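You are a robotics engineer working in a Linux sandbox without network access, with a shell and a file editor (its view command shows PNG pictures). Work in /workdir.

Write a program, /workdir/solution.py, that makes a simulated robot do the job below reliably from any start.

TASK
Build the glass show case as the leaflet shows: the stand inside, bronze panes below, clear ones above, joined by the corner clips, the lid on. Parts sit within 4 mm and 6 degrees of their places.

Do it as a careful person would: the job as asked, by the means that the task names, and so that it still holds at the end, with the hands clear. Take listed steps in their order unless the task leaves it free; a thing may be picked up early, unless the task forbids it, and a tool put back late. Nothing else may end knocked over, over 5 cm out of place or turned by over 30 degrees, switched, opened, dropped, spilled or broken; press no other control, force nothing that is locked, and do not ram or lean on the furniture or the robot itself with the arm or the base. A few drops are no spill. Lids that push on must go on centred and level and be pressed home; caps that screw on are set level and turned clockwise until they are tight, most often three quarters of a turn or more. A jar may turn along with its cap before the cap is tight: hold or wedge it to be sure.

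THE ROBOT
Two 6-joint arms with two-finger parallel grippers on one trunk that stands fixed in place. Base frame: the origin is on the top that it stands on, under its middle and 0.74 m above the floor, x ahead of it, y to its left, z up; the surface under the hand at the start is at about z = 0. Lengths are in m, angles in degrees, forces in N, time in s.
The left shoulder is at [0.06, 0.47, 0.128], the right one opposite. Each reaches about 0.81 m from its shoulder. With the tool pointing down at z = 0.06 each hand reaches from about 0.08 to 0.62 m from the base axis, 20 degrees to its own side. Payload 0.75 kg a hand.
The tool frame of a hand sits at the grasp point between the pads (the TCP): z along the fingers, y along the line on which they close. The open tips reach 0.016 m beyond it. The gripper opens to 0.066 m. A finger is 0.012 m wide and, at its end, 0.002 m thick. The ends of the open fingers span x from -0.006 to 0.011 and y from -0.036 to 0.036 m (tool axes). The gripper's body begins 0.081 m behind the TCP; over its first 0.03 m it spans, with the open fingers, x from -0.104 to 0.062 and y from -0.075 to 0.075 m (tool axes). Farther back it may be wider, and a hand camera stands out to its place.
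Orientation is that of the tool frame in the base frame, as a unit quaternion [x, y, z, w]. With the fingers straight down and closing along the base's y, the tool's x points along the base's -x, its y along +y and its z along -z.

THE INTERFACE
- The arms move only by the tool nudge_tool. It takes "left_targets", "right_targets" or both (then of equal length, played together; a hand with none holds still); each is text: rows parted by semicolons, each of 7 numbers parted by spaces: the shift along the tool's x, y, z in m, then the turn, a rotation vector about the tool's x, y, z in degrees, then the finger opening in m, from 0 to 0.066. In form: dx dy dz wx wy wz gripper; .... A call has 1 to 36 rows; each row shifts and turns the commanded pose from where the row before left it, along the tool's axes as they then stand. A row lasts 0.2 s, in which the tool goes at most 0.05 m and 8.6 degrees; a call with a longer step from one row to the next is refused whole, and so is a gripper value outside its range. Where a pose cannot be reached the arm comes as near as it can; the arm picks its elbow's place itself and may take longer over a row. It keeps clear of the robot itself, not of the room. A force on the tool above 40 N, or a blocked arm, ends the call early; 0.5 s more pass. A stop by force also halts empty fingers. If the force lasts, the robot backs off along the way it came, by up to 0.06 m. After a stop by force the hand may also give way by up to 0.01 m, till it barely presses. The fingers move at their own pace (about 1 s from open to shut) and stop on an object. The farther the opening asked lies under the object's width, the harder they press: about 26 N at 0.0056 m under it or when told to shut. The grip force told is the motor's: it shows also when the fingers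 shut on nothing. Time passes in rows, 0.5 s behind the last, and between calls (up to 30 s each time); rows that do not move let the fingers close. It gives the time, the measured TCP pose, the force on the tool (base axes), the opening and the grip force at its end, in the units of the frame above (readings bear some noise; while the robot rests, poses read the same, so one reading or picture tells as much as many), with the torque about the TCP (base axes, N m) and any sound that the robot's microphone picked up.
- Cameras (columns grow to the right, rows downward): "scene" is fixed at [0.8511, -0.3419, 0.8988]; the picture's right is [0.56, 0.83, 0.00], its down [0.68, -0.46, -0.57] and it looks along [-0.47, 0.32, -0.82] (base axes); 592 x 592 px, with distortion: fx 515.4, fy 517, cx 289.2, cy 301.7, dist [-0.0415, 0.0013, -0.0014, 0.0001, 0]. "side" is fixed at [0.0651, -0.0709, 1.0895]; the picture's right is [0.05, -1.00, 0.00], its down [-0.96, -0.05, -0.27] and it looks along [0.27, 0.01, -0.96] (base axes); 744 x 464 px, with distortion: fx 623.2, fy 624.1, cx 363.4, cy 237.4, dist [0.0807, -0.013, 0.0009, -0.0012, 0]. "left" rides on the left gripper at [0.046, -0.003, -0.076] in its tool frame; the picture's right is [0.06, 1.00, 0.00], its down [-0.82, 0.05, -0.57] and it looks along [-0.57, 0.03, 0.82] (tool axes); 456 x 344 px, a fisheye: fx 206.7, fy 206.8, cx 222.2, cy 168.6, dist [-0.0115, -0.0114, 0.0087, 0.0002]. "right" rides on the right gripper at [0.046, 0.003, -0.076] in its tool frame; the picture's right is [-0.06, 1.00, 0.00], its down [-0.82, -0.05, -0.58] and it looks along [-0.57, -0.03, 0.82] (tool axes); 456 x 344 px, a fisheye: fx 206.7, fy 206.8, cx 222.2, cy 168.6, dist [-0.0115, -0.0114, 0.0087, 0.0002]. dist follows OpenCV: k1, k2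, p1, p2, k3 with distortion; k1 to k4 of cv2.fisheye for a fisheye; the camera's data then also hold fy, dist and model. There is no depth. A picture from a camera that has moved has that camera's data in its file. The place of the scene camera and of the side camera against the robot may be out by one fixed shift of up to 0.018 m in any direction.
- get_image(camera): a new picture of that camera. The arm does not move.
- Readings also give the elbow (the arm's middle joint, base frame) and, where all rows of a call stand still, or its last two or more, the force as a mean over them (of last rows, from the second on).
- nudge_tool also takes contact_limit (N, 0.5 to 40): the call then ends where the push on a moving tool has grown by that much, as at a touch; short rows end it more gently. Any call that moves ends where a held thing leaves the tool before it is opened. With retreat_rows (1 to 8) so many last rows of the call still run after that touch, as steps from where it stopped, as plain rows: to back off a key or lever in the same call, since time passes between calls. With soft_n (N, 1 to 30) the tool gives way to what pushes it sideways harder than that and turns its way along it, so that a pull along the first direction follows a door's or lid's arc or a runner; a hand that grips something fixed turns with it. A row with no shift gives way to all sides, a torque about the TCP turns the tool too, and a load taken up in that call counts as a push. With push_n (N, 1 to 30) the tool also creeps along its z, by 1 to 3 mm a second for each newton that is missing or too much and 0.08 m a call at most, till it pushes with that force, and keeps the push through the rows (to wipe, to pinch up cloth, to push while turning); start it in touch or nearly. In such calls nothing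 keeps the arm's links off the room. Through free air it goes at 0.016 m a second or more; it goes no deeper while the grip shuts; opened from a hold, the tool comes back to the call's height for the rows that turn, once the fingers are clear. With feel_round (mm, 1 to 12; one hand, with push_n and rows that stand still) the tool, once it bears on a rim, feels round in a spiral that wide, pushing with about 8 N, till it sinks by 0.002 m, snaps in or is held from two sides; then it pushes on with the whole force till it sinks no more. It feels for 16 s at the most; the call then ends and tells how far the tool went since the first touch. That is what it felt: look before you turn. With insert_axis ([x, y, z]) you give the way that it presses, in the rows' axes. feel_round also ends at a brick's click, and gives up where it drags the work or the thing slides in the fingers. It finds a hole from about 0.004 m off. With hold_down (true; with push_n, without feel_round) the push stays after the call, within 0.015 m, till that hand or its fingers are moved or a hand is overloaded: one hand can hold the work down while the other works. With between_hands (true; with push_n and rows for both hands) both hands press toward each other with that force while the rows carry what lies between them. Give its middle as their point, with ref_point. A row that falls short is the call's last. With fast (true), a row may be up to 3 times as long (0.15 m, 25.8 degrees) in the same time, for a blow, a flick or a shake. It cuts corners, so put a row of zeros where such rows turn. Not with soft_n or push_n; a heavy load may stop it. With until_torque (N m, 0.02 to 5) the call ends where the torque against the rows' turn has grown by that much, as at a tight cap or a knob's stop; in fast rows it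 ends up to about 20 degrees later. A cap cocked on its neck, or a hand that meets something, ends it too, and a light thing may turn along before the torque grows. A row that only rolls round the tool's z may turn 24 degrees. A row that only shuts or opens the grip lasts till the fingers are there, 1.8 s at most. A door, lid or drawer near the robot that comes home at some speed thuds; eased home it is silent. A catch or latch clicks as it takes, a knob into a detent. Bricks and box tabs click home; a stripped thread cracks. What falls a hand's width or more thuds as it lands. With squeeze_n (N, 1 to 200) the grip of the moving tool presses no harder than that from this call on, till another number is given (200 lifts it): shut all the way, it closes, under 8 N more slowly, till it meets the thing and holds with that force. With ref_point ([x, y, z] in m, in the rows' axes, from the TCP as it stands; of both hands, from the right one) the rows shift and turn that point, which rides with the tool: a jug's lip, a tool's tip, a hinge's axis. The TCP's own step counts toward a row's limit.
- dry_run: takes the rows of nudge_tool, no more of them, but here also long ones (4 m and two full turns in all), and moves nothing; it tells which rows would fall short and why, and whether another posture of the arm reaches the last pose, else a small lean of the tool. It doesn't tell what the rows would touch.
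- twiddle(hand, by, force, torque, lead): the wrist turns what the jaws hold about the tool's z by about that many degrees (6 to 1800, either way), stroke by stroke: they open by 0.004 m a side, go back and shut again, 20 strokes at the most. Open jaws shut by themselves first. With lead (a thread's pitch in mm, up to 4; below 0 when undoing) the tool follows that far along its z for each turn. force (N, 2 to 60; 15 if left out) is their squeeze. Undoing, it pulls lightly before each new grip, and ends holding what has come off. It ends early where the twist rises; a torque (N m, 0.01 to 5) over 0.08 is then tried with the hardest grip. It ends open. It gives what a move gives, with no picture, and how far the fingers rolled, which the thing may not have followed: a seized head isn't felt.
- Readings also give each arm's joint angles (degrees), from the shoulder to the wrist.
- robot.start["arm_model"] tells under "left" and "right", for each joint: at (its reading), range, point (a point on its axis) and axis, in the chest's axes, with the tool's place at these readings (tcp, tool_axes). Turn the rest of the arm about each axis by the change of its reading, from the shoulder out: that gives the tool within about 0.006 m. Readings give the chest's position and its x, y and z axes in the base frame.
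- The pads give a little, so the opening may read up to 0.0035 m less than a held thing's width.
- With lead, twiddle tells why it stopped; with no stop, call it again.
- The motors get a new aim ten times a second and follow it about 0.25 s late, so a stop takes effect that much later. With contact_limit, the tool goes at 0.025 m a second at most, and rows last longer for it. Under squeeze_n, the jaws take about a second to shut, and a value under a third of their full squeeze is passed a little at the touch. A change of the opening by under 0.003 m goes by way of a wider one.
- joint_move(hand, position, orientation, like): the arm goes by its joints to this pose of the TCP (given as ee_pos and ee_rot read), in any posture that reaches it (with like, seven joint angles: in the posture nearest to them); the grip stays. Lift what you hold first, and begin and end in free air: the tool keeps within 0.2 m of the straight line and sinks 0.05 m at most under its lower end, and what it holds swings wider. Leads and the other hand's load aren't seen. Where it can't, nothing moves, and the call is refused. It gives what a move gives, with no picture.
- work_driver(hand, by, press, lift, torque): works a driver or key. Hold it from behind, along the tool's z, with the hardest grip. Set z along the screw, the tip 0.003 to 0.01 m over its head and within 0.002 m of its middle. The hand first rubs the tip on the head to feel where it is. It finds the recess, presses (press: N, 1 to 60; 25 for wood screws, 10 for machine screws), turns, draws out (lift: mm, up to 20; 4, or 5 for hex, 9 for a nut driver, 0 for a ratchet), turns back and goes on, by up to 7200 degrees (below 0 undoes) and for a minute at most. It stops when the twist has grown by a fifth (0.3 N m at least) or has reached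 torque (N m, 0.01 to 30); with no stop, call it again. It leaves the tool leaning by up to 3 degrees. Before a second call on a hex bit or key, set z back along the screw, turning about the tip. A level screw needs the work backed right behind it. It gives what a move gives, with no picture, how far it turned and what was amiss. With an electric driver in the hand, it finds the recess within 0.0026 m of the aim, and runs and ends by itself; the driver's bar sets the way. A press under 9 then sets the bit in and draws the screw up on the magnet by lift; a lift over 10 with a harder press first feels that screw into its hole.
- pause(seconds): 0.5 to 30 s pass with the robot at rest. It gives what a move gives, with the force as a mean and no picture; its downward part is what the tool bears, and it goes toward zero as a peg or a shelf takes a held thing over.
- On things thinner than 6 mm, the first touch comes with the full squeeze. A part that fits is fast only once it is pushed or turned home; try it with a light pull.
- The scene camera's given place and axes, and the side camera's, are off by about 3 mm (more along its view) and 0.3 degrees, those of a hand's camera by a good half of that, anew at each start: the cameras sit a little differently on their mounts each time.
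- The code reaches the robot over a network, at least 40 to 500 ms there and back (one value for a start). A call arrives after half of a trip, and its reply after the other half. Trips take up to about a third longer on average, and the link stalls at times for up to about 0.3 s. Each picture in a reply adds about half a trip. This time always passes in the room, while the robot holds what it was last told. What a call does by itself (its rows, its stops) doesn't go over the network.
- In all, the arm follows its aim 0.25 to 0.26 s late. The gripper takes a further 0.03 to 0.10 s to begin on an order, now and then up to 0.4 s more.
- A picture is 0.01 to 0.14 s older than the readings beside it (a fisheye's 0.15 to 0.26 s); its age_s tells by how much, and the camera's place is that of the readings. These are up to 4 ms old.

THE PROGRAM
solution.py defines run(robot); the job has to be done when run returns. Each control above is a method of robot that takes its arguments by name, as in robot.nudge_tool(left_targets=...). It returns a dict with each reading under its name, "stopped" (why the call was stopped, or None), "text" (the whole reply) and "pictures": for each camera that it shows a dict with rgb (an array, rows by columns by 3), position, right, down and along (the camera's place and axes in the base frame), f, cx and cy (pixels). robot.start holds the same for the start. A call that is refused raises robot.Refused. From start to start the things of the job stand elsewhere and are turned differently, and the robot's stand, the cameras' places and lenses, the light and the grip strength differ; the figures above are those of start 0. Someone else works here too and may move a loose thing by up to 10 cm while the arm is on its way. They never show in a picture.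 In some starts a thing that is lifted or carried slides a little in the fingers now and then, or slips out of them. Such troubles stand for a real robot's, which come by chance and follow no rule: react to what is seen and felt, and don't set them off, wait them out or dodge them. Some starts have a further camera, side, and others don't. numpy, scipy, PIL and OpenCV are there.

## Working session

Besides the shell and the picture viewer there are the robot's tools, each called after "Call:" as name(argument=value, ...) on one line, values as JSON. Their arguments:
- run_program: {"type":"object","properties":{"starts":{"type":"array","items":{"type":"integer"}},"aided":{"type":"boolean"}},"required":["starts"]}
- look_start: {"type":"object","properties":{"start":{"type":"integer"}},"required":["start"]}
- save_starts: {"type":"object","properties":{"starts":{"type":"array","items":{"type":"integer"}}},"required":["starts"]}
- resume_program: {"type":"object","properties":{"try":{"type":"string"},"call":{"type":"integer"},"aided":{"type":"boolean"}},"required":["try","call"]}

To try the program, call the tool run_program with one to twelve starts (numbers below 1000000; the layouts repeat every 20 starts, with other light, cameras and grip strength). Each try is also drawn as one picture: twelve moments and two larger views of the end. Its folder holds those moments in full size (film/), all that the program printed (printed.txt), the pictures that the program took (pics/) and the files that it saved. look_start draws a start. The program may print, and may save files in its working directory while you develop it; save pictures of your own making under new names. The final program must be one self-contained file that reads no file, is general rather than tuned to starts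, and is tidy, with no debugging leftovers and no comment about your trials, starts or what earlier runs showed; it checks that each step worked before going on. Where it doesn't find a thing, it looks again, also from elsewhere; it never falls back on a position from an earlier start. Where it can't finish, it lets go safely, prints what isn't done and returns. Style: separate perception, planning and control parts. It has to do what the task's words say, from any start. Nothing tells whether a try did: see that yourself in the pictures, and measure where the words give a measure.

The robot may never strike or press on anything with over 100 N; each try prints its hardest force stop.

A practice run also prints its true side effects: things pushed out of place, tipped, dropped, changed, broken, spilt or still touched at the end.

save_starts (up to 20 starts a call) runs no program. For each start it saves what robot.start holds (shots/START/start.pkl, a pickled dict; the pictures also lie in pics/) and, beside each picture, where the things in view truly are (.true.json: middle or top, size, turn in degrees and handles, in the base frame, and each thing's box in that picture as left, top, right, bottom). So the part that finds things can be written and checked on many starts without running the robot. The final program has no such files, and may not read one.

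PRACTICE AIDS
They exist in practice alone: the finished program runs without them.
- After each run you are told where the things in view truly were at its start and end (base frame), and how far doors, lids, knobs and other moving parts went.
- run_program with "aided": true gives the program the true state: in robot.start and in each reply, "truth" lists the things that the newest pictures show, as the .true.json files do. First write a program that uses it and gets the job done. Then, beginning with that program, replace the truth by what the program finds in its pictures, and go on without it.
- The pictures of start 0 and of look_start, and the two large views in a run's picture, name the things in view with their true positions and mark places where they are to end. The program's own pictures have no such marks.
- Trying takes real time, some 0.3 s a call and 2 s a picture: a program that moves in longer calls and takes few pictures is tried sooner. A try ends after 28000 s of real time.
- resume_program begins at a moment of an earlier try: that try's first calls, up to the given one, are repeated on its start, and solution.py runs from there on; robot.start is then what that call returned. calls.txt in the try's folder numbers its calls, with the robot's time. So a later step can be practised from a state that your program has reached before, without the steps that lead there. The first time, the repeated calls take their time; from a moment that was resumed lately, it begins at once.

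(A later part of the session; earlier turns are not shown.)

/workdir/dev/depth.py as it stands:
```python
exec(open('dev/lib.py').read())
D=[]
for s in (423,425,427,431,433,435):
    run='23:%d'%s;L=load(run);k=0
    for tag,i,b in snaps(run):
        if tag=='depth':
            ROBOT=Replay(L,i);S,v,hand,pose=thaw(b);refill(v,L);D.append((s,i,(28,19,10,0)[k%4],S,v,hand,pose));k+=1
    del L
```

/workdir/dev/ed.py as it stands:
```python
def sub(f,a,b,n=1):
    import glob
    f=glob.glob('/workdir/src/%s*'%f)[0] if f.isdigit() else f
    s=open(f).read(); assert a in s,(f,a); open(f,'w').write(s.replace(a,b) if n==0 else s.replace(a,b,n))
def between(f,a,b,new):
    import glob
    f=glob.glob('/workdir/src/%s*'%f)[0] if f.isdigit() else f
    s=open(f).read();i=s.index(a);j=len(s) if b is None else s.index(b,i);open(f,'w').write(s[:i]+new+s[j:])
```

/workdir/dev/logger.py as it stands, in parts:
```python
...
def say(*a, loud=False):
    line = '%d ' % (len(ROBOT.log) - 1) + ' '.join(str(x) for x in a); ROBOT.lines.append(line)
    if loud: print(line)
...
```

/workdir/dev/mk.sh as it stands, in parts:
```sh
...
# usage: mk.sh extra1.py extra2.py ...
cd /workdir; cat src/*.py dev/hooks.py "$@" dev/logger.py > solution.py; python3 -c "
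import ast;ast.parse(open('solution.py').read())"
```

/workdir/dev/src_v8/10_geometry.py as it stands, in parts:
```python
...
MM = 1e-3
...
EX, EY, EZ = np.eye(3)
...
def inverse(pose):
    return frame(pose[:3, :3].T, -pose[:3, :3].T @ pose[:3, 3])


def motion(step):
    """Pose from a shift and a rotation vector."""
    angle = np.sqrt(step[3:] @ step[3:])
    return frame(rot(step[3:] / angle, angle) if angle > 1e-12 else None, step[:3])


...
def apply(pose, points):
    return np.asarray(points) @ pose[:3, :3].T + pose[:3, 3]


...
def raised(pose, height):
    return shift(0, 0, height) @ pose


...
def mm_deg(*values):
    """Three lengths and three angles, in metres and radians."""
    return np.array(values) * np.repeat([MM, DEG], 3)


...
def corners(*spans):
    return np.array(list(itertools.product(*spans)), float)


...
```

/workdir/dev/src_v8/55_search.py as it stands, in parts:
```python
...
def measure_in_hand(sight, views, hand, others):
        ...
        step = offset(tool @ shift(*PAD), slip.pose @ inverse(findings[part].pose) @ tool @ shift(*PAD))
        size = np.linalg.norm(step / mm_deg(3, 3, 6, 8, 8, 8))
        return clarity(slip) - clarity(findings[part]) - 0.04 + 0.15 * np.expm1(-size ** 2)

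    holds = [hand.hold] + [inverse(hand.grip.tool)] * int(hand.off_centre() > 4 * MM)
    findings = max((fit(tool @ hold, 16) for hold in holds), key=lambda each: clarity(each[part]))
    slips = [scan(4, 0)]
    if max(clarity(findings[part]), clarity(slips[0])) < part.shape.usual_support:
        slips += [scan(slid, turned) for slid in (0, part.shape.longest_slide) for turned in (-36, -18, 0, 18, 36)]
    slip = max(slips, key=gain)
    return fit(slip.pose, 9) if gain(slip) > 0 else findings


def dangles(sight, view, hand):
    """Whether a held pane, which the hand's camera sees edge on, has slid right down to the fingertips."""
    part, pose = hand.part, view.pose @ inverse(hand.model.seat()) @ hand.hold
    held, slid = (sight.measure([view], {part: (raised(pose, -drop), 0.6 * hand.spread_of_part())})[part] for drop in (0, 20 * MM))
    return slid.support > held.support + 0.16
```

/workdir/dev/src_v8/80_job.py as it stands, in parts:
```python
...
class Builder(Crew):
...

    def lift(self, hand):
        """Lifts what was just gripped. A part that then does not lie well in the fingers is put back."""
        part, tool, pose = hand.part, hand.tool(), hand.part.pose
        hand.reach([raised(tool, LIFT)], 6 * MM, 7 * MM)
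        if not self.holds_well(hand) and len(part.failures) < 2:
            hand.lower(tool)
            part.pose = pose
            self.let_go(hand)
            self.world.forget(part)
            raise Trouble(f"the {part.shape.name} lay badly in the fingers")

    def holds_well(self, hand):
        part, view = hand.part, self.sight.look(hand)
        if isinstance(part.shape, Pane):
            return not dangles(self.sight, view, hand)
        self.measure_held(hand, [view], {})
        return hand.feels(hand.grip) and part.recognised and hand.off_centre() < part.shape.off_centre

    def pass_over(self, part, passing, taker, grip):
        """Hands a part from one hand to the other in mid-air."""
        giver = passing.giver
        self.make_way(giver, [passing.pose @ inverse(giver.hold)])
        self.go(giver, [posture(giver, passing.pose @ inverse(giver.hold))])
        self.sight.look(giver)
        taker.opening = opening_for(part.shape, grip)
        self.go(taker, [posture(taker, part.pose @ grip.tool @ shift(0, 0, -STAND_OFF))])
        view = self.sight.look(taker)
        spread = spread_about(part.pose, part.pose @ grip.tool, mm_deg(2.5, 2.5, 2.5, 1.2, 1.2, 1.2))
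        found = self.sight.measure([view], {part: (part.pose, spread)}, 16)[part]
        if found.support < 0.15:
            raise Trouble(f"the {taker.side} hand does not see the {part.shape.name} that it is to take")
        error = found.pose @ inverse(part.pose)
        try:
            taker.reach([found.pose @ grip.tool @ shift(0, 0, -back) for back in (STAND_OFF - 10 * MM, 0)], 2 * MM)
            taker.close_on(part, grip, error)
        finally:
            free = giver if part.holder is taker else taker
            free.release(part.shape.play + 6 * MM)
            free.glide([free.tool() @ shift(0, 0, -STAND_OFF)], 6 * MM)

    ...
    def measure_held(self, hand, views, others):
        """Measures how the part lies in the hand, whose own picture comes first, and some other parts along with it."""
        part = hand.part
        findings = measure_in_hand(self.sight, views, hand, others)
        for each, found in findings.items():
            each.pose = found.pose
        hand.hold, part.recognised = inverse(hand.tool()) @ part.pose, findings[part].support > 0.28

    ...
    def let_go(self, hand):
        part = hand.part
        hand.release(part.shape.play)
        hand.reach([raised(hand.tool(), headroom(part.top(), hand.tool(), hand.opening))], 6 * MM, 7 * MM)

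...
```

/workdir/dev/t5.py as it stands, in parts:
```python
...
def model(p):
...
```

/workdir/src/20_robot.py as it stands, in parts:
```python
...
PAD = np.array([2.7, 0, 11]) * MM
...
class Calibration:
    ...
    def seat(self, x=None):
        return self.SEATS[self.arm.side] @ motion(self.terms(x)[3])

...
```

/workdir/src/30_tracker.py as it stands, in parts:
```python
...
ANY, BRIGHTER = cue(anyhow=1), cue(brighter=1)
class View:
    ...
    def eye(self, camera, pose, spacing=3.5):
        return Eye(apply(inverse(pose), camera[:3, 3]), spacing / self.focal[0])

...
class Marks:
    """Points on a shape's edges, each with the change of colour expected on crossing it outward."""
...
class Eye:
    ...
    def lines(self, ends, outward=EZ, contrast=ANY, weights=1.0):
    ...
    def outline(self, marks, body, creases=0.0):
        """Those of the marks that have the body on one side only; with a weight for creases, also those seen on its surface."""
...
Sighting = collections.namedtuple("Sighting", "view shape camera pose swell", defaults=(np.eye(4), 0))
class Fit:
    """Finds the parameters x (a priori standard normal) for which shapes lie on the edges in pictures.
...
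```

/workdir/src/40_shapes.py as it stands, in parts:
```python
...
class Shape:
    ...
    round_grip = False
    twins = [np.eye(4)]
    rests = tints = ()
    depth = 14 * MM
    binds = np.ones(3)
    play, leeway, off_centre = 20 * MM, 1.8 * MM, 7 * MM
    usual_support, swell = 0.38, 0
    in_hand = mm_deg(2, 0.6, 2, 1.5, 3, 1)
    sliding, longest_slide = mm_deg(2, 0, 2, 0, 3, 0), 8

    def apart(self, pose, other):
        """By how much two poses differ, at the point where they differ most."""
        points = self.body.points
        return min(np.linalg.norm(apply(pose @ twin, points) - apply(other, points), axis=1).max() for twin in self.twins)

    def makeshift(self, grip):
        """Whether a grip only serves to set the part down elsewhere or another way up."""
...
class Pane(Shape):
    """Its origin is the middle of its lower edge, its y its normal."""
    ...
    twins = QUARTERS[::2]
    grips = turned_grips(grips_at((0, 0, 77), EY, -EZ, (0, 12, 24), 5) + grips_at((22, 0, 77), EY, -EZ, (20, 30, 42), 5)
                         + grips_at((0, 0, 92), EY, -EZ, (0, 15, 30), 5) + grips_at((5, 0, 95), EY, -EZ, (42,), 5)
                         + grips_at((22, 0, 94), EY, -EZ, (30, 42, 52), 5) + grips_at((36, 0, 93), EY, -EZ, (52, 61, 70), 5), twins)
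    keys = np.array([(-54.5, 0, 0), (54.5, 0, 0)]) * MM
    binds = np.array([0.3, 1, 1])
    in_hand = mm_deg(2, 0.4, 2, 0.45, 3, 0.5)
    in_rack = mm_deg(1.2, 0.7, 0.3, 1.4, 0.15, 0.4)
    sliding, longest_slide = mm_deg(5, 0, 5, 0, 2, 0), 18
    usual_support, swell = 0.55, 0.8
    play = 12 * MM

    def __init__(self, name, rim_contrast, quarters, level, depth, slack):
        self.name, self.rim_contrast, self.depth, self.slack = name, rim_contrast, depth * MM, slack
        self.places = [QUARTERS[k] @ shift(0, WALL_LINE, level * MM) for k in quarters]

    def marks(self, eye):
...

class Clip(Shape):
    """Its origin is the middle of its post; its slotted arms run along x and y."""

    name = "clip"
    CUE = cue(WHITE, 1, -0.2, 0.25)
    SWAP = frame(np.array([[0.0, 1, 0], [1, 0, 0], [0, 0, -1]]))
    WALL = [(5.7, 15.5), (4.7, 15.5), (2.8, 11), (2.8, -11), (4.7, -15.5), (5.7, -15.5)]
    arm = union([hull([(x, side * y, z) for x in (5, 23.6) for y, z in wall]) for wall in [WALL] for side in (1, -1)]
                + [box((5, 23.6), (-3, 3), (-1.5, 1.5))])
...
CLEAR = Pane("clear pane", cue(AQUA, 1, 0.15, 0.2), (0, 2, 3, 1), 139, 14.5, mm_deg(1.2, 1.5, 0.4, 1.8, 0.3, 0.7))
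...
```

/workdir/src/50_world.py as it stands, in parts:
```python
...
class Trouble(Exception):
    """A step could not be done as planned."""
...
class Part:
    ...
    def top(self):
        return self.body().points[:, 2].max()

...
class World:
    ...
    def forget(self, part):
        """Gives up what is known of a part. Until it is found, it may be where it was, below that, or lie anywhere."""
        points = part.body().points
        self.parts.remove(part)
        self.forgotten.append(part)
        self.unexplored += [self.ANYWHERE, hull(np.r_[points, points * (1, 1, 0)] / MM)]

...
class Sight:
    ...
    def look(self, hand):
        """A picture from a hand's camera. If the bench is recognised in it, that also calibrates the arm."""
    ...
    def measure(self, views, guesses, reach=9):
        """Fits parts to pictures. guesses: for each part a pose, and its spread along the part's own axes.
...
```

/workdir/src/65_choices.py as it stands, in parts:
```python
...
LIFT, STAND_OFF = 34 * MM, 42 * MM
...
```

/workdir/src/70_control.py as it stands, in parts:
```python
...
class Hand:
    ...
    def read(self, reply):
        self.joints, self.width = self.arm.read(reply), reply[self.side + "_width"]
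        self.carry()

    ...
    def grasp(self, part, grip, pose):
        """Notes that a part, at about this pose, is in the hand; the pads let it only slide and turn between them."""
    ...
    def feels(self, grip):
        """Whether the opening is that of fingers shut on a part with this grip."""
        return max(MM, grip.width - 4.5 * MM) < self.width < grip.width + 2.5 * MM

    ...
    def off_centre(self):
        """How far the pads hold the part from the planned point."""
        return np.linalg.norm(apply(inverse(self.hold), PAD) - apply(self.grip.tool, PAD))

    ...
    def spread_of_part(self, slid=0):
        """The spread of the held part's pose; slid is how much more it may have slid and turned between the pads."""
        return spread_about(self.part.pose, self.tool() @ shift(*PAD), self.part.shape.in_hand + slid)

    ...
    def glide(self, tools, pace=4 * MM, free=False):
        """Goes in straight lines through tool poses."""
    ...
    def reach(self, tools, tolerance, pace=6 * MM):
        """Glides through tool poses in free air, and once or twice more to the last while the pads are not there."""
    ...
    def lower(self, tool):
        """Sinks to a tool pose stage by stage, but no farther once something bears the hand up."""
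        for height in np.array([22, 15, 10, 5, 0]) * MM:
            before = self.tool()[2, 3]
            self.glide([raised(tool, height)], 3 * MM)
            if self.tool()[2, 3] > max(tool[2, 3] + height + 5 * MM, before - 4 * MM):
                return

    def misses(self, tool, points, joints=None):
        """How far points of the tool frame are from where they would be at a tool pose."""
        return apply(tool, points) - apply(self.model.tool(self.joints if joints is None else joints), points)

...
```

View /workdir/v/a.png

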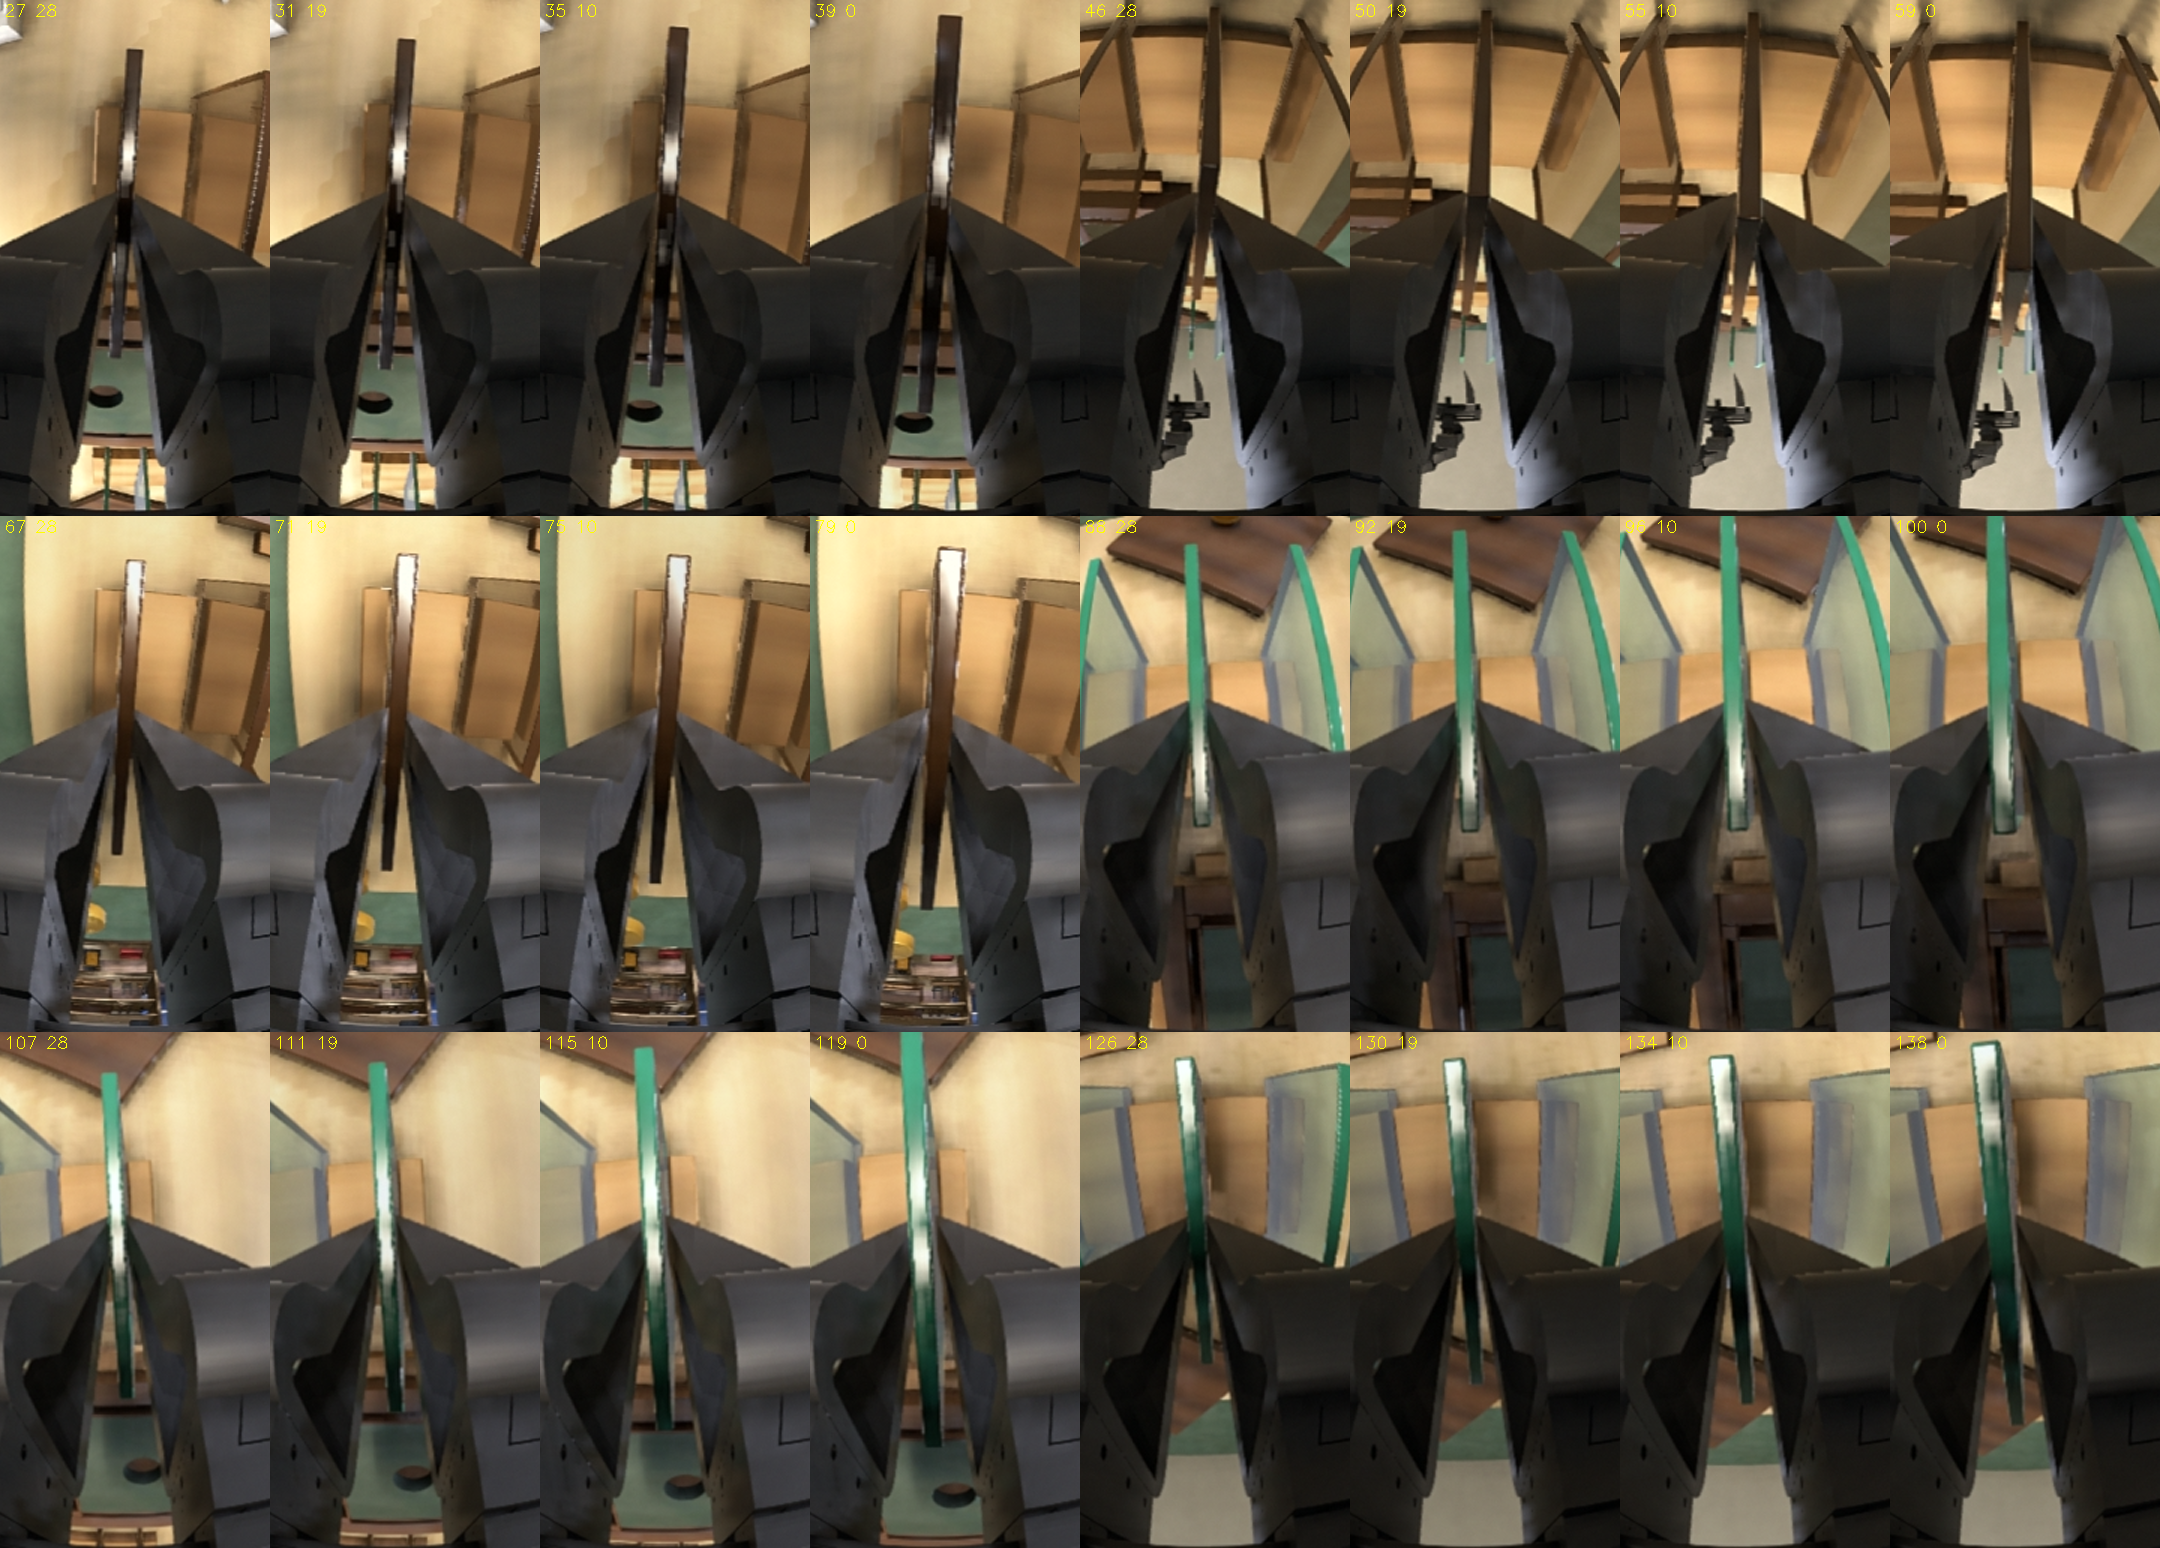

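```bash
cd /workdir; cat dev/slides.py; cat dev/slidetest.py; cat dev/paneplan.py; grep -h "TROUBLE" runs/0{17,18,19,20,21}_*/trace.txt | sed -E 's/^[0-9]+ //' | sort | uniq -c | sort -rn
```

```text
# true slides of held things between calls, along gravity
exec(open('dev/lib.py').read())
for d in sorted(glob.glob('runs/'+sys.argv[1])):
    L=load(d);pl=np.array([t for l in L for t in (l[2].get('truth') or []) if t['name']=='case plinth'][0]['centre'])*(1,1,0)
    ROBOT=Replay(L,0);b=[b for tag,i,b in snaps(d) if tag=='advance'];B=thaw(b[len(b)//2])[0]
    tr={};
    for l in open(d+'/trace.txt'):
        w=l.split()
        if w[1] in('moved','stroked,','lined'): tr[int(w[0])]=' '.join(w[1:4]+w[-1:])
    for h in B.hands:
        prev=None;age=0
        for i,l in enumerate(L):
            r=l[2]
            if l[0]!='nudge_tool' or not r.get('truth'): continue
            w=r[h.side+'_width'];ff=r[h.side+'_finger_force']
            tool=h.model.tool(h.arm.read(r));pad=apply(tool,PAD)
            T=[(np.linalg.norm(np.array(t['centre'])-pl-pad),t) for t in r['truth'] if t['name'] in('bronze pane','clear pane','corner clip','display stand','case lid')]
            if ff<8 or not T: prev=None;continue
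            if prev is None:
                _,t=min(T,key=lambda x:x[0]);prev=(t['name'],apply(inverse(tool),np.array(t['centre'])-pl),pad,r['clock']);t0=r['clock'];z0=pad[2];continue
            C=[np.array(t['centre'])-pl for _,t in T if t['name']==prev[0]]
            exp=apply(tool,prev[1])
            if not C: continue
            c=min(C,key=lambda c:np.linalg.norm(c-exp));e=(c-exp)/MM
            if e[2]<-4.5 and e[2]>-45 and np.hypot(*e[:2])<25 or w<.001:
                print(d[-3:],i,h.side[0],prev[0],'moved',e.round(),'w %.1f'%(w/MM),'after %.0fs'%(r['clock']-t0),tr.get(i,''))
            prev=None if w<.001 else (prev[0],apply(inverse(tool),c),pad,r['clock'])
# usage: slidetest.py glob step : two-view in-hand measures, as logged and with a synthetic slide
exec(open('dev/lib.py').read())
if os.environ.get('X'): exec(os.environ['X'])
TR={'stand':'display stand','clip':'corner clip','lid':'case lid'}
CEN={'stand':(0,0,.034),'clip':(.009,.009,0),'lid':(0,0,.0215)}
step=int(sys.argv[2]);rng=np.random.default_rng(1);res=collections.defaultdict(list);k=0
for d in sorted(glob.glob('runs/'+sys.argv[1])):
    L=load(d);pl=np.array([t for l in L for t in (l[2].get('truth') or []) if t['name']=='case plinth'][0]['centre'])*(1,1,0);last=None
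    for tag,i,b in snaps(d):
        if tag!='measure' or i==last: continue
        ROBOT=Replay(L,i);S,views,guesses,*rest=thaw(b);p=next(iter(guesses))
        if p.holder is None or len(views)<2 and isinstance(p.shape,Pane): continue
        last=i;k+=1
        if k%step: continue
        for v in views: refill(v,L)
        T=[t for v in views for t in (L[v.index][2].get('truth') or []) if t['name']==TR.get(p.shape.name,p.shape.name)]
        err=lambda f:min([np.linalg.norm(np.array(t['centre'])-pl-apply(f.pose,CEN.get(p.shape.name,(0,0,.0545)))) for t in T],default=np.nan)/MM
        h=p.holder;others={q:g for q,g in guesses.items() if q is not p};f0=S.measure(views,guesses,*rest)[p]
        t0=time.time();f1=measure_in_hand(S,views,h,others)[p];t1=time.time()-t0
        big=isinstance(p.shape,Pane);sl=rng.uniform(0,20 if big else 6);tu=rng.normal(0,6 if big else 10)
        tool=h.tool();hold=inverse(tool)@f1.pose
        h.hold=shift(*tool[2,:3]*(1,0,1)*sl*MM)@about(PAD,turn(EY,tu*DEG))@hold;h.carry()
        f2=measure_in_hand(S,views,h,others)[p]
        e=[err(f) for f in (f0,f1,f2)];res[p.shape.name].append(e+[t1]+list(FITS[-1].x[:2]*p.shape.swell))
        if max(e[1:])>4 or e[0]>4: print(d[-3:],i,p.shape.name,len(views),'err %.0f %.0f %.0f'%tuple(e),'sup %.2f %.2f %.2f'%(f0.support,f1.support,f2.support),'slid %.0f %.0f'%(sl,tu),flush=True)
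for n,v in res.items(): v=np.array(v);print(n,len(v),'bad',(v[:,:3]>4).sum(0),'median',np.nanmedian(v,0).round(2))
src=open('dev/monte.py').read().split("if __name__")[0];exec(src)
def g2(g):
    p=apply(g.tool,PAD)/MM;return '(%d,%d) %d%s'%(abs(round(p[0])),round(p[2]),round(np.degrees(np.arccos(-g.tool[2,2]))),'+' if g.tool[2,0]>0 else '-')
for seed in map(int,sys.argv[1:]):
    B=layout(seed);print('plinth',-B.world.base[:2,3])
    while (shape:=B.world.next_shape()) is not LID:
        if shape.rests:
            p=B.world.spare(shape)[0];p.pose=p.place=B.world.open_places(shape)[0];continue
        p,t=B.plan(shape);h,g=(t.passing.giver,t.passing.grip) if t.passing else (t.hand,t.grip);P=Planner(B.world,B.hands,p)
        cl=[Room(hh,P.obstacles,opening_for(shape,gg)).clearance(hh.model.solve(q@gg.tool))/MM for hh,gg,q in((h,g,p.pose),(t.hand,t.grip,t.goal))]
        print('  ',shape.name,(p.pose[:2,3]/MM).round(),'->',(t.goal[:2,3]/MM).round(),h.side,g2(g),('then '+t.hand.side+' '+g2(t.grip)) if t.passing else '','cost %.1f'%t.cost,'clear %.0f %.0f'%tuple(cl),flush=True)
        p.pose=p.place=t.goal;p.racked=False
     54 TROUBLE there is no way to move the clip
     40 TROUBLE the clip is not where it was
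     20 TROUBLE there is no free way for the right arm
     13 TROUBLE the left arm cannot reach that far
      6 TROUBLE there is no free way for the left arm
      5 TROUBLE there is no way to move the clear pane
      4 TROUBLE there is no way to move the stand
      4 TROUBLE the fingers missed the clip
      4 TROUBLE the clip would not go in
      3 TROUBLE the stand is not where it was
      3 TROUBLE the clip lay badly in the fingers
      2 TROUBLE the right arm: stopped in row 10 (right hand): the held thing left the tool; the commanded pose is now the measured one
      2 TROUBLE the left arm: stopped in row 6 (left hand): the held thing left the tool; the commanded pose is now the measured one
      2 TROUBLE the clip has slid in the fingers
      2 TROUBLE the clear pane slipped out of the right hand
      1 TROUBLE the right arm: stopped in row 26 (right hand): the held thing left the tool; the commanded pose is now the measured one
      1 TROUBLE the right arm: stopped in row 13 (right hand): the held thing left the tool; the commanded pose is now the measured one
      1 TROUBLE the right arm: stopped in row 1 (left hand): the held thing left the tool; the commanded pose is now the measured one
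      1 TROUBLE the right arm: out of reach
      1 TROUBLE the left arm: stopped in row 8 (left hand): the force on the tool passed its limit at 42 N (the readings are from after the stop); the commanded pose is now the measured one
      1 TROUBLE the left arm: stopped in row 7 (left hand): the held thing left the tool; the commanded pose is now the measured one
      1 TROUBLE the left arm: stopped in row 6 (left hand): the force on the tool passed its limit at 40 N (the readings are from after the stop); the commanded pose is now the measured one
      1 TROUBLE the left arm: stopped in row 5 (left hand): the force on the tool passed its limit at 40 N (the readings are from after the stop); the commanded pose is now the measured one
      1 TROUBLE the left arm: stopped in row 11 (left hand): the held thing left the tool; the commanded pose is now the measured one
      1 TROUBLE the left arm: out of reach
      1 TROUBLE the left arm refused a move: row 1 steps farther than a row can; nothing moved
      1 TROUBLE the clip does not sit
      1 TROUBLE the clear pane would not go in
      1 TROUBLE the bronze pane slipped out of the right hand
      1 TROUBLE the bronze pane slipped out of the left hand
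      1 TROUBLE the bronze pane is not where it was
      1 TROUBLE the bronze pane does not sit
      1 TROUBLE something is in the way of the left hand
```

```bash
cd /workdir; (python3 dev/slides.py "01[6-9]_*" > v/s1.txt 2>&1 & python3 dev/slides.py "02[01]_*" > v/s2.txt 2>&1; wait); grep -h pane v/s1.txt v/s2.txt | cut -c1-140; tail -3 v/s1.txt; python3 dev/paneplan.py 0 1 2
```

```text
340 429 r clear pane moved [ -4.  -9. -36.] w 0.1 after 2s 
345 56 r bronze pane moved [-2.  1. -5.] w 4.4 after 7s moved r 18 -0.0
348 79 l bronze pane moved [ 1.  2. -5.] w 4.4 after 13s moved l 24 0.0
352 365 r clear pane moved [  3.  -4. -36.] w 0.1 after 2s 
354 99 l bronze pane moved [ 0.  0. -7.] w 4.2 after 2s moved l 5 -0.0
362 476 r clear pane moved [  0.  -0. -22.] w 4.2 after 2s moved r 5 -0.3
362 478 r clear pane moved [-46.  52. -88.] w 0.0 after 13s 
368 229 l bronze pane moved [ 0.  0. -6.] w 4.2 after 173s 
368 395 r clear pane moved [  74.   -6. -138.] w 0.1 after 14s 
371 375 r clear pane moved [-0.  0. -7.] w 4.5 after 9s moved r 18 -0.1
373 425 r clear pane moved [ 0.  1. -7.] w 4.4 after 12s moved r 34 0.5
375 280 r clear pane moved [-0. -1. -7.] w 4.6 after 26s moved r 62 -0.2
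375 338 r clear pane moved [-1. -0. -5.] w 4.1 after 8s moved r 15 0.2
382 328 r clear pane moved [ 3.  1. -5.] w 4.4 after 21s moved r 53 -0.2
    ROBOT=Replay(L,0);b=[b for tag,i,b in snaps(d) if tag=='advance'];B=thaw(b[len(b)//2])[0]
                                                                             ~^^^^^^^^^^^
IndexError: list index out of range
plinth [0.3 0. ]
   bronze pane [131. 175.] -> [ -0. -61.] left (22,77) 30+  cost 0.8 clear 8 31
   bronze pane [ 89. 175.] -> [ 0. 61.] left (0,77) 0-  cost 0.1 clear 12 27
   bronze pane [  5. 175.] -> [61. -0.] left (0,77) 12+  cost 0.3 clear 8 21
   bronze pane [ 47. 175.] -> [-61.   0.] left (0,77) 0-  cost 0.0 clear 39 27
   clear pane [  89. -175.] -> [ -0. -61.] right (0,77) 12+  cost 0.3 clear 8 37
   clear pane [ 131. -175.] -> [61. -0.] right (0,77) 24+  cost 0.7 clear 35 10
   clear pane [   5. -175.] -> [-61.   0.] right (0,77) 12-  cost 0.4 clear 8 20
   clear pane [  47. -175.] -> [ 0. 61.] right (22,77) 30+ then left (22,94) 30- cost 3.3 clear 44 11
plinth [ 0.3  -0.05]
   bronze pane [  5. 175.] -> [ -0. -61.] right (22,77) 30-  cost 1.5 clear 7 31
   bronze pane [ 89. 175.] -> [ 0. 61.] left (0,77) 0-  cost 0.1 clear 12 27
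   bronze pane [131. 175.] -> [61. -0.] left (0,77) 24+  cost 0.4 clear 35 10
   bronze pane [ 47. 175.] -> [-61.   0.] left (0,77) 12-  cost 0.1 clear 41 20
   clear pane [  89. -175.] -> [ 0. 61.] right (22,77) 42-  cost 1.2 clear 6 36
   clear pane [   5. -175.] -> [ -0. -61.] right (0,77) 0-  cost 0.1 clear 12 37
   clear pane [  47. -175.] -> [61. -0.] right (0,77) 24+  cost 0.4 clear 35 10
   clear pane [ 131. -175.] -> [-61.   0.] right (0,77) 12-  cost 0.1 clear 34 20
plinth [ 0.26 -0.05]
   bronze pane [  5. 175.] -> [ -0. -61.] right (22,77) 20-  cost 1.2 clear 9 30
   bronze pane [131. 175.] -> [ 0. 61.] left (0,77) 0-  cost 0.1 clear 12 27
   bronze pane [ 89. 175.] -> [61. -0.] left (22,77) 20-  cost 0.6 clear 9 7
   bronze pane [ 47. 175.] -> [-61.   0.] left (0,77) 12-  cost 0.1 clear 41 20
   clear pane [  89. -175.] -> [ 0. 61.] right (22,77) 30-  cost 0.8 clear 7 24
   clear pane [   5. -175.] -> [ -0. -61.] right (0,77) 0-  cost 0.1 clear 12 37
   clear pane [  47. -175.] -> [61. -0.] right (0,77) 12+  cost 0.1 clear 38 21
   clear pane [ 131. -175.] -> [-61.   0.] right (0,77) 0-  cost 0.1 clear 39 31
```

```bash
cd /workdir; cat > /tmp/a.py <<'E'
exec(open('dev/depth.py').read())
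drops=np.arange(0,40,6)
def ends(self,eye):
    m=eye.outline(eye.lines(self.edges,contrast=self.rim_contrast,weights=0.5),self.body)
    c=np.array([(x,y,z) for x in(-54.5,54.5) for z in (0,109) for y in (-1,0,1)])*MM
    return m+eye.outline(Marks(c,EY,EZ,ANY,W),self.body)
for W in (0,1,2.5):
    if W: Pane.marks=ends
    out=[]
    for s,i,d,S,v,hand,pose in D:
        part=hand.part;true=v.pose@inverse(hand.model.seat())@hand.hold
        td=(apply(inverse(hand.hold),PAD)[2]/MM-77)
        nominal=raised(true,td*MM)
        fs=[];sc=[]
        for dr in drops:
            f=S.measure([v],{part:(raised(nominal,-dr*MM),hand.spread_of_part()*(0.8,.8,.8,1,.3,1))})[part];fs.append(f)
        k=np.argmax([f.support for f in fs]);est=(nominal[2,3]-fs[k].pose[2,3])/MM
        out.append((td,est,fs[k].support,fs[0].support,part.shape is CLEAR))
    o=np.array(out);e=o[:,1]-o[:,0]
    print('W',W,'median |e| %.1f'%np.median(abs(e)),'>6:',(abs(e)>6).sum(),'>10:',(abs(e)>10).sum(),len(e),'bronze/clear >6',(abs(e)>6)[o[:,4]==0].sum(),(abs(e)>6)[o[:,4]==1].sum())
    print(np.c_[o[:,:2].round(),o[:,2:]][abs(e)>6].T)
E
python3 /tmp/a.py
```

```text
W 0 median |e| 2.9 >6: 43 >10: 24 132 bronze/clear >6 27 16
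[[28.   -0.   18.   10.   -0.   10.   27.   26.   11.   10.   -1.    9.   -0.   27.    9.   -1.   19.    0.   10.   -1.   27.   10.   29.   27.   19.   11.   19.    9.   18.   10.   -1.   10.
  -1.    8.    9.    0.   19.   10.   -1.   28.   19.   10.    1.  ]
 [36.   30.   30.   24.   30.   17.   18.   36.   18.   17.   10.   17.   10.   35.   17.   10.   35.   11.   23.   37.   36.   23.   36.   36.   29.   23.   29.   17.   24.   29.    6.    0.
  37.   15.   17.   11.   30.   24.   23.   36.   30.   23.   11.  ]
 [ 0.56  0.79  0.57  0.64  0.7   0.76  0.46  0.75  0.83  0.82  0.82  0.83  0.79  0.86  0.84  0.8   0.7   0.78  0.68  0.76  0.8   0.78  0.63  0.81  0.82  0.83  0.8   0.81  0.89  0.89  0.89  0.78
   0.82  0.8   0.85  0.81  0.66  0.65  0.71  0.81  0.88  0.92  0.88]
 [ 0.42  0.77  0.43  0.54  0.66  0.7   0.38  0.53  0.71  0.79  0.79  0.67  0.78  0.61  0.7   0.79  0.64  0.76  0.62  0.64  0.3   0.63  0.42  0.6   0.72  0.73  0.71  0.76  0.69  0.77  0.88  0.78
   0.76  0.71  0.74  0.8   0.53  0.59  0.69  0.47  0.67  0.75  0.84]
 [ 0.    0.    0.    0.    0.    1.    0.    0.    0.    1.    1.    1.    1.    1.    1.    1.    0.    0.    0.    0.    0.    0.    0.    1.    1.    1.    1.    1.    0.    0.    0.    1.
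   1.    1.    0.    0.    0.    0.    0.    0.    0.    0.    0.  ]]
W 1 median |e| 0.7 >6: 13 >10: 5 132 bronze/clear >6 9 4
[[10.   11.   -1.    9.   -1.   27.   29.   11.   10.    9.   -1.   10.    1.  ]
 [24.   18.   10.   18.   31.   36.   35.   17.    0.   17.    5.   23.   12.  ]
 [ 0.62  0.8   0.84  0.8   0.71  0.74  0.61  0.78  0.79  0.81  0.71  0.89  0.86]
 [ 0.52  0.71  0.81  0.73  0.65  0.3   0.41  0.76  0.79  0.7   0.7   0.75  0.85]
 [ 0.    0.    1.    1.    0.    0.    0.    1.    1.    0.    0.    0.    0.  ]]
W 2.5 median |e| 0.7 >6: 6 >10: 2 132 bronze/clear >6 3 3
[[10.   -1.   -1.    1.   10.   -1.  ]
 [17.   10.   31.    9.    0.    5.  ]
 [ 0.64  0.85  0.66  0.83  0.8   0.72]
 [ 0.61  0.82  0.66  0.82  0.8   0.71]
 [ 0.    1.    0.    1.    1.    0.  ]]
```

```bash
cd /workdir; cat > /tmp/a.py <<'E'
exec(open('dev/depth.py').read())
def ends(self,eye):
    m=eye.outline(eye.lines(self.edges,contrast=self.rim_contrast,weights=0.5),self.body)
    c=np.array([[(x,y,z) for y in (-1.6,1.6)] for x in(-54.5,54.5) for z in (0,109)])*MM
    return m+eye.outline(eye.lines(c,contrast=ANY if CU else self.rim_contrast,weights=W),self.body)
Pane.marks=ends
for W,CU,step,sp in eval(sys.argv[1]):
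    out=[];drops=np.arange(0,40,step);t=time.time()
    for s,i,d,S,v,hand,pose in D:
        part=hand.part;true=v.pose@inverse(hand.model.seat())@hand.hold
        td=(apply(inverse(hand.hold),PAD)[2]/MM-77)
        nominal=raised(true,td*MM)
        fs=[]
        for dr in drops:
            f=S.measure([v],{part:(raised(nominal,-dr*MM),hand.spread_of_part()*(0.8,.8,.8,1,sp,1))})[part];fs.append(f)
        k=np.argmax([f.support+.05*(j==0) for j,f in enumerate(fs)]);est=(nominal[2,3]-fs[k].pose[2,3])/MM
        out.append((td,est,fs[k].support,fs[0].support,part.shape is CLEAR))
    o=np.array(out);e=o[:,1]-o[:,0]
    print('W',W,CU,step,sp,'median |e| %.1f'%np.median(abs(e)),'>6:',(abs(e)>6).sum(),'>10:',(abs(e)>10).sum(),len(e),[(int(round(a)),int(round(b))) for a,b in o[abs(e)>6,:2]],'t %.2f'%((time.time()-t)/len(D)),flush=True)
E
(python3 /tmp/a.py "[(3,1,6,.3),(5,1,6,.3),(8,1,6,.3)]" & python3 /tmp/a.py "[(5,0,6,.3),(5,1,6,.7),(5,1,4,.3)]"; wait)
```

```text
W 5 0 6 0.3 median |e| 0.7 >6: 12 >10: 5 132 [(10, 1), (10, -2), (10, 1), (10, 1), (27, 35), (9, 3), (19, 3), (19, 1), (11, 0), (19, 1), (10, 0), (10, 1)] t 0.31
W 3 1 6 0.3 median |e| 0.7 >6: 13 >10: 2 132 [(10, 1), (9, 1), (10, 2), (11, 4), (10, 1), (9, 2), (9, 3), (27, 36), (29, 35), (11, 0), (10, 0), (10, 1), (10, 23)] t 0.32
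W 5 1 6 0.7 median |e| 1.3 >6: 9 >10: 2 132 [(10, 1), (9, 1), (17, 3), (10, 1), (9, 2), (29, 35), (11, 0), (10, 0), (10, 2)] t 0.30
W 5 1 6 0.3 median |e| 0.6 >6: 12 >10: 1 132 [(10, 1), (9, 1), (10, 2), (11, 4), (10, 1), (9, 2), (9, 3), (27, 36), (9, 3), (11, 0), (10, 0), (10, 1)] t 0.30
W 8 1 6 0.3 median |e| 0.6 >6: 10 >10: 1 132 [(10, 17), (9, 1), (10, 2), (11, 4), (10, 1), (9, 2), (9, 3), (11, 0), (10, 0), (10, 1)] t 0.34
W 5 1 4 0.3 median |e| 0.6 >6: 11 >10: 1 132 [(10, 1), (9, 1), (10, 2), (11, 4), (10, 1), (9, 2), (29, 35), (11, 0), (10, 0), (19, 27), (10, 1)] t 0.45
```

```bash
cd /workdir; cat > /tmp/e.py <<'E'
exec(open('dev/ed.py').read())
between('55','def dangles(sight, view, hand):','\n\n# ====','''def slide_of_pane(view, hand):
    """How far a held pane has slid down between the pads, from the picture of that hand's camera."""
    shape, camera = PaneEdgeOn(hand.part.shape), hand.model.camera(hand.joints)
    spread = hand.spread_of_part() * (0.8, 0.8, 0.8, 1, 0.4, 1)

    def support(drop):
        pose = raised(hand.part.pose, -drop)
        return Fit(lambda x: [Sighting(view, shape, camera, pose @ motion(spread @ x[:6]), Pane.swell * x[6])], 7,
                   lambda x: None, (9, 3), 2000).support()[0]

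    return max(np.arange(0, 40, 5) * MM, key=lambda drop: support(drop) - 0.05 * (drop > 0))
''')
sub('40','''class Clip(Shape):''','''class PaneEdgeOn:
    """A pane as the hand that holds it sees it: a strip, whose ends tell most about how it lies."""

    ENDS = np.array([[(x, y, z) for y in (-1.6, 1.6)] for x, z in corners((-54.5, 54.5), (0, 109))]) * MM

    def __init__(self, pane):
        self.pane = pane

    def marks(self, eye):
        return self.pane.marks(eye) + eye.outline(eye.lines(self.ENDS, weights=7), self.pane.body)


class Clip(Shape):''')
sub('40','sliding, longest_slide = mm_deg(2, 0, 2, 0, 3, 0), 8','sliding, slides = mm_deg(2, 0, 2, 0, 3, 0), (0, 8)')
sub('40','sliding, longest_slide = mm_deg(5, 0, 5, 0, 2, 0), 18','sliding, slides = mm_deg(5, 0, 5, 0, 2, 0), (0, 16, 28)')
sub('55','for slid in (0, part.shape.longest_slide)','for slid in part.shape.slides')
between('80','    def lift(self, hand):','    def pass_over(','''    def lift(self, hand):
        """Lifts what was just gripped. A part that then does not lie well in the fingers is put back."""
        part, tool, pose = hand.part, hand.tool(), hand.part.pose
        hand.reach([raised(tool, LIFT)], 6 * MM, 7 * MM)
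        slid = 0
        if isinstance(part.shape, Pane):
            slid = slide_of_pane(self.sight.look(hand), hand)
            hand.grasp(part, hand.grip, raised(part.pose, -slid))
            well = apply(hand.tool(), PAD)[2] < part.top() - 4 * MM
        else:
            well = self.holds_well(hand)
        if not well and len(part.failures) < 2:
            hand.lower(raised(tool, slid - 4 * MM if slid else 0))
            part.pose = pose
            self.let_go(hand)
            self.world.forget(part)
            raise Trouble(f"the {part.shape.name} lay badly in the fingers")
        if slid:
            hand.glide([raised(tool, LIFT + slid)], 6 * MM, True)

    def holds_well(self, hand):
        part = hand.part
        self.measure_held(hand, [self.sight.look(hand)], {})
        return hand.feels(hand.grip) and part.recognised and hand.off_centre() < part.shape.off_centre

''')
between('70','        for height in np.array([22, 15, 10, 5, 0]) * MM:','    def misses(','''        heights = np.array([22, 15, 10, 5, 0]) * MM
        for height in heights[heights < self.tool()[2, 3] - tool[2, 3] - 4 * MM]:
            before = self.tool()[2, 3]
            self.glide([raised(tool, height)], 3 * MM)
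            if self.tool()[2, 3] > max(tool[2, 3] + height + 5 * MM, before - 4 * MM):
                return

''')
open('dev/logger.py','a').write('''_sop = slide_of_pane
def slide_of_pane(view, hand):
    r = _sop(view, hand); say('  slide', r / MM, loud=r > 0); return r
''')
E
python3 /tmp/e.py; cat > /tmp/a.py <<'E'
exec(open('dev/depth.py').read())
out=[];t=time.time()
for s,i,d,S,v,hand,pose in D:
    td=(apply(inverse(hand.hold),PAD)[2]/MM-77)
    hand.grasp(hand.part,hand.grip,raised(hand.tool()@hand.hold,td*MM))
    out.append((td,slide_of_pane(v,hand)/MM))
o=np.array(out);print(collections.Counter((int(round(a/9.3)*9.3),int(round(b))) for a,b in o).most_common(),(time.time()-t)/len(o))
E
python3 /tmp/a.py; tail -5 src/55_search.py
```

```text
    part, pose = hand.part, view.pose @ inverse(hand.model.seat()) @ hand.hold
    held, slid = (sight.measure([view], {part: (raised(pose, -drop), 0.6 * hand.spread_of_part())})[part] for drop in (0, 20 * MM))
    return slid.support > held.support + 0.16

Traceback (most recent call last):
  File "/tmp/e.py", line 2, in <module>
    between('55','def dangles(sight, view, hand):','\n\n# ====','''def slide_of_pane(view, hand):
    ~~~~~~~^^^^^^^^^^^^^^^^^^^^^^^^^^^^^^^^^^^^^^^^^^^^^^^^^^^^^^^^^^^^^^^^^^^^^^^^^^^^^^^^^^^^^^
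  File "<string>", line 8, in between
ValueError: substring not found
Traceback (most recent call last):
  File "/tmp/a.py", line 6, in <module>
    out.append((td,slide_of_pane(v,hand)/MM))
                   ^^^^^^^^^^^^^
NameError: name 'slide_of_pane' is not defined
```

```bash
cd /workdir; sed -i "s/'\\\\n\\\\n# ===='/None/; s/(drop > 0))\$/(drop > 0))\n\n/; s/slid - 4 \* MM if slid else 0/max(0, slid - 4 * MM)/" /tmp/e.py; python3 /tmp/e.py;  python3 /tmp/a.py; tail -6 src/55_search.py | cat -A | cut -c1-60
```

```text
[((0, 0), 33), ((27, 30), 16), ((9, 10), 16), ((18, 20), 16), ((9, 0), 13), ((27, 25), 13), ((18, 15), 10), ((18, 25), 4), ((27, 20), 2), ((18, 0), 2), ((9, 5), 2), ((9, 15), 2), ((18, 5), 1), ((27, 35), 1), ((27, 15), 1)] 0.1917393948092605
        return Fit(lambda x: [Sighting(view, shape, camera, 
                   lambda x: None, (9, 3), 2000).support()[0
$
    return max(np.arange(0, 40, 5) * MM, key=lambda drop: su
$
$
```

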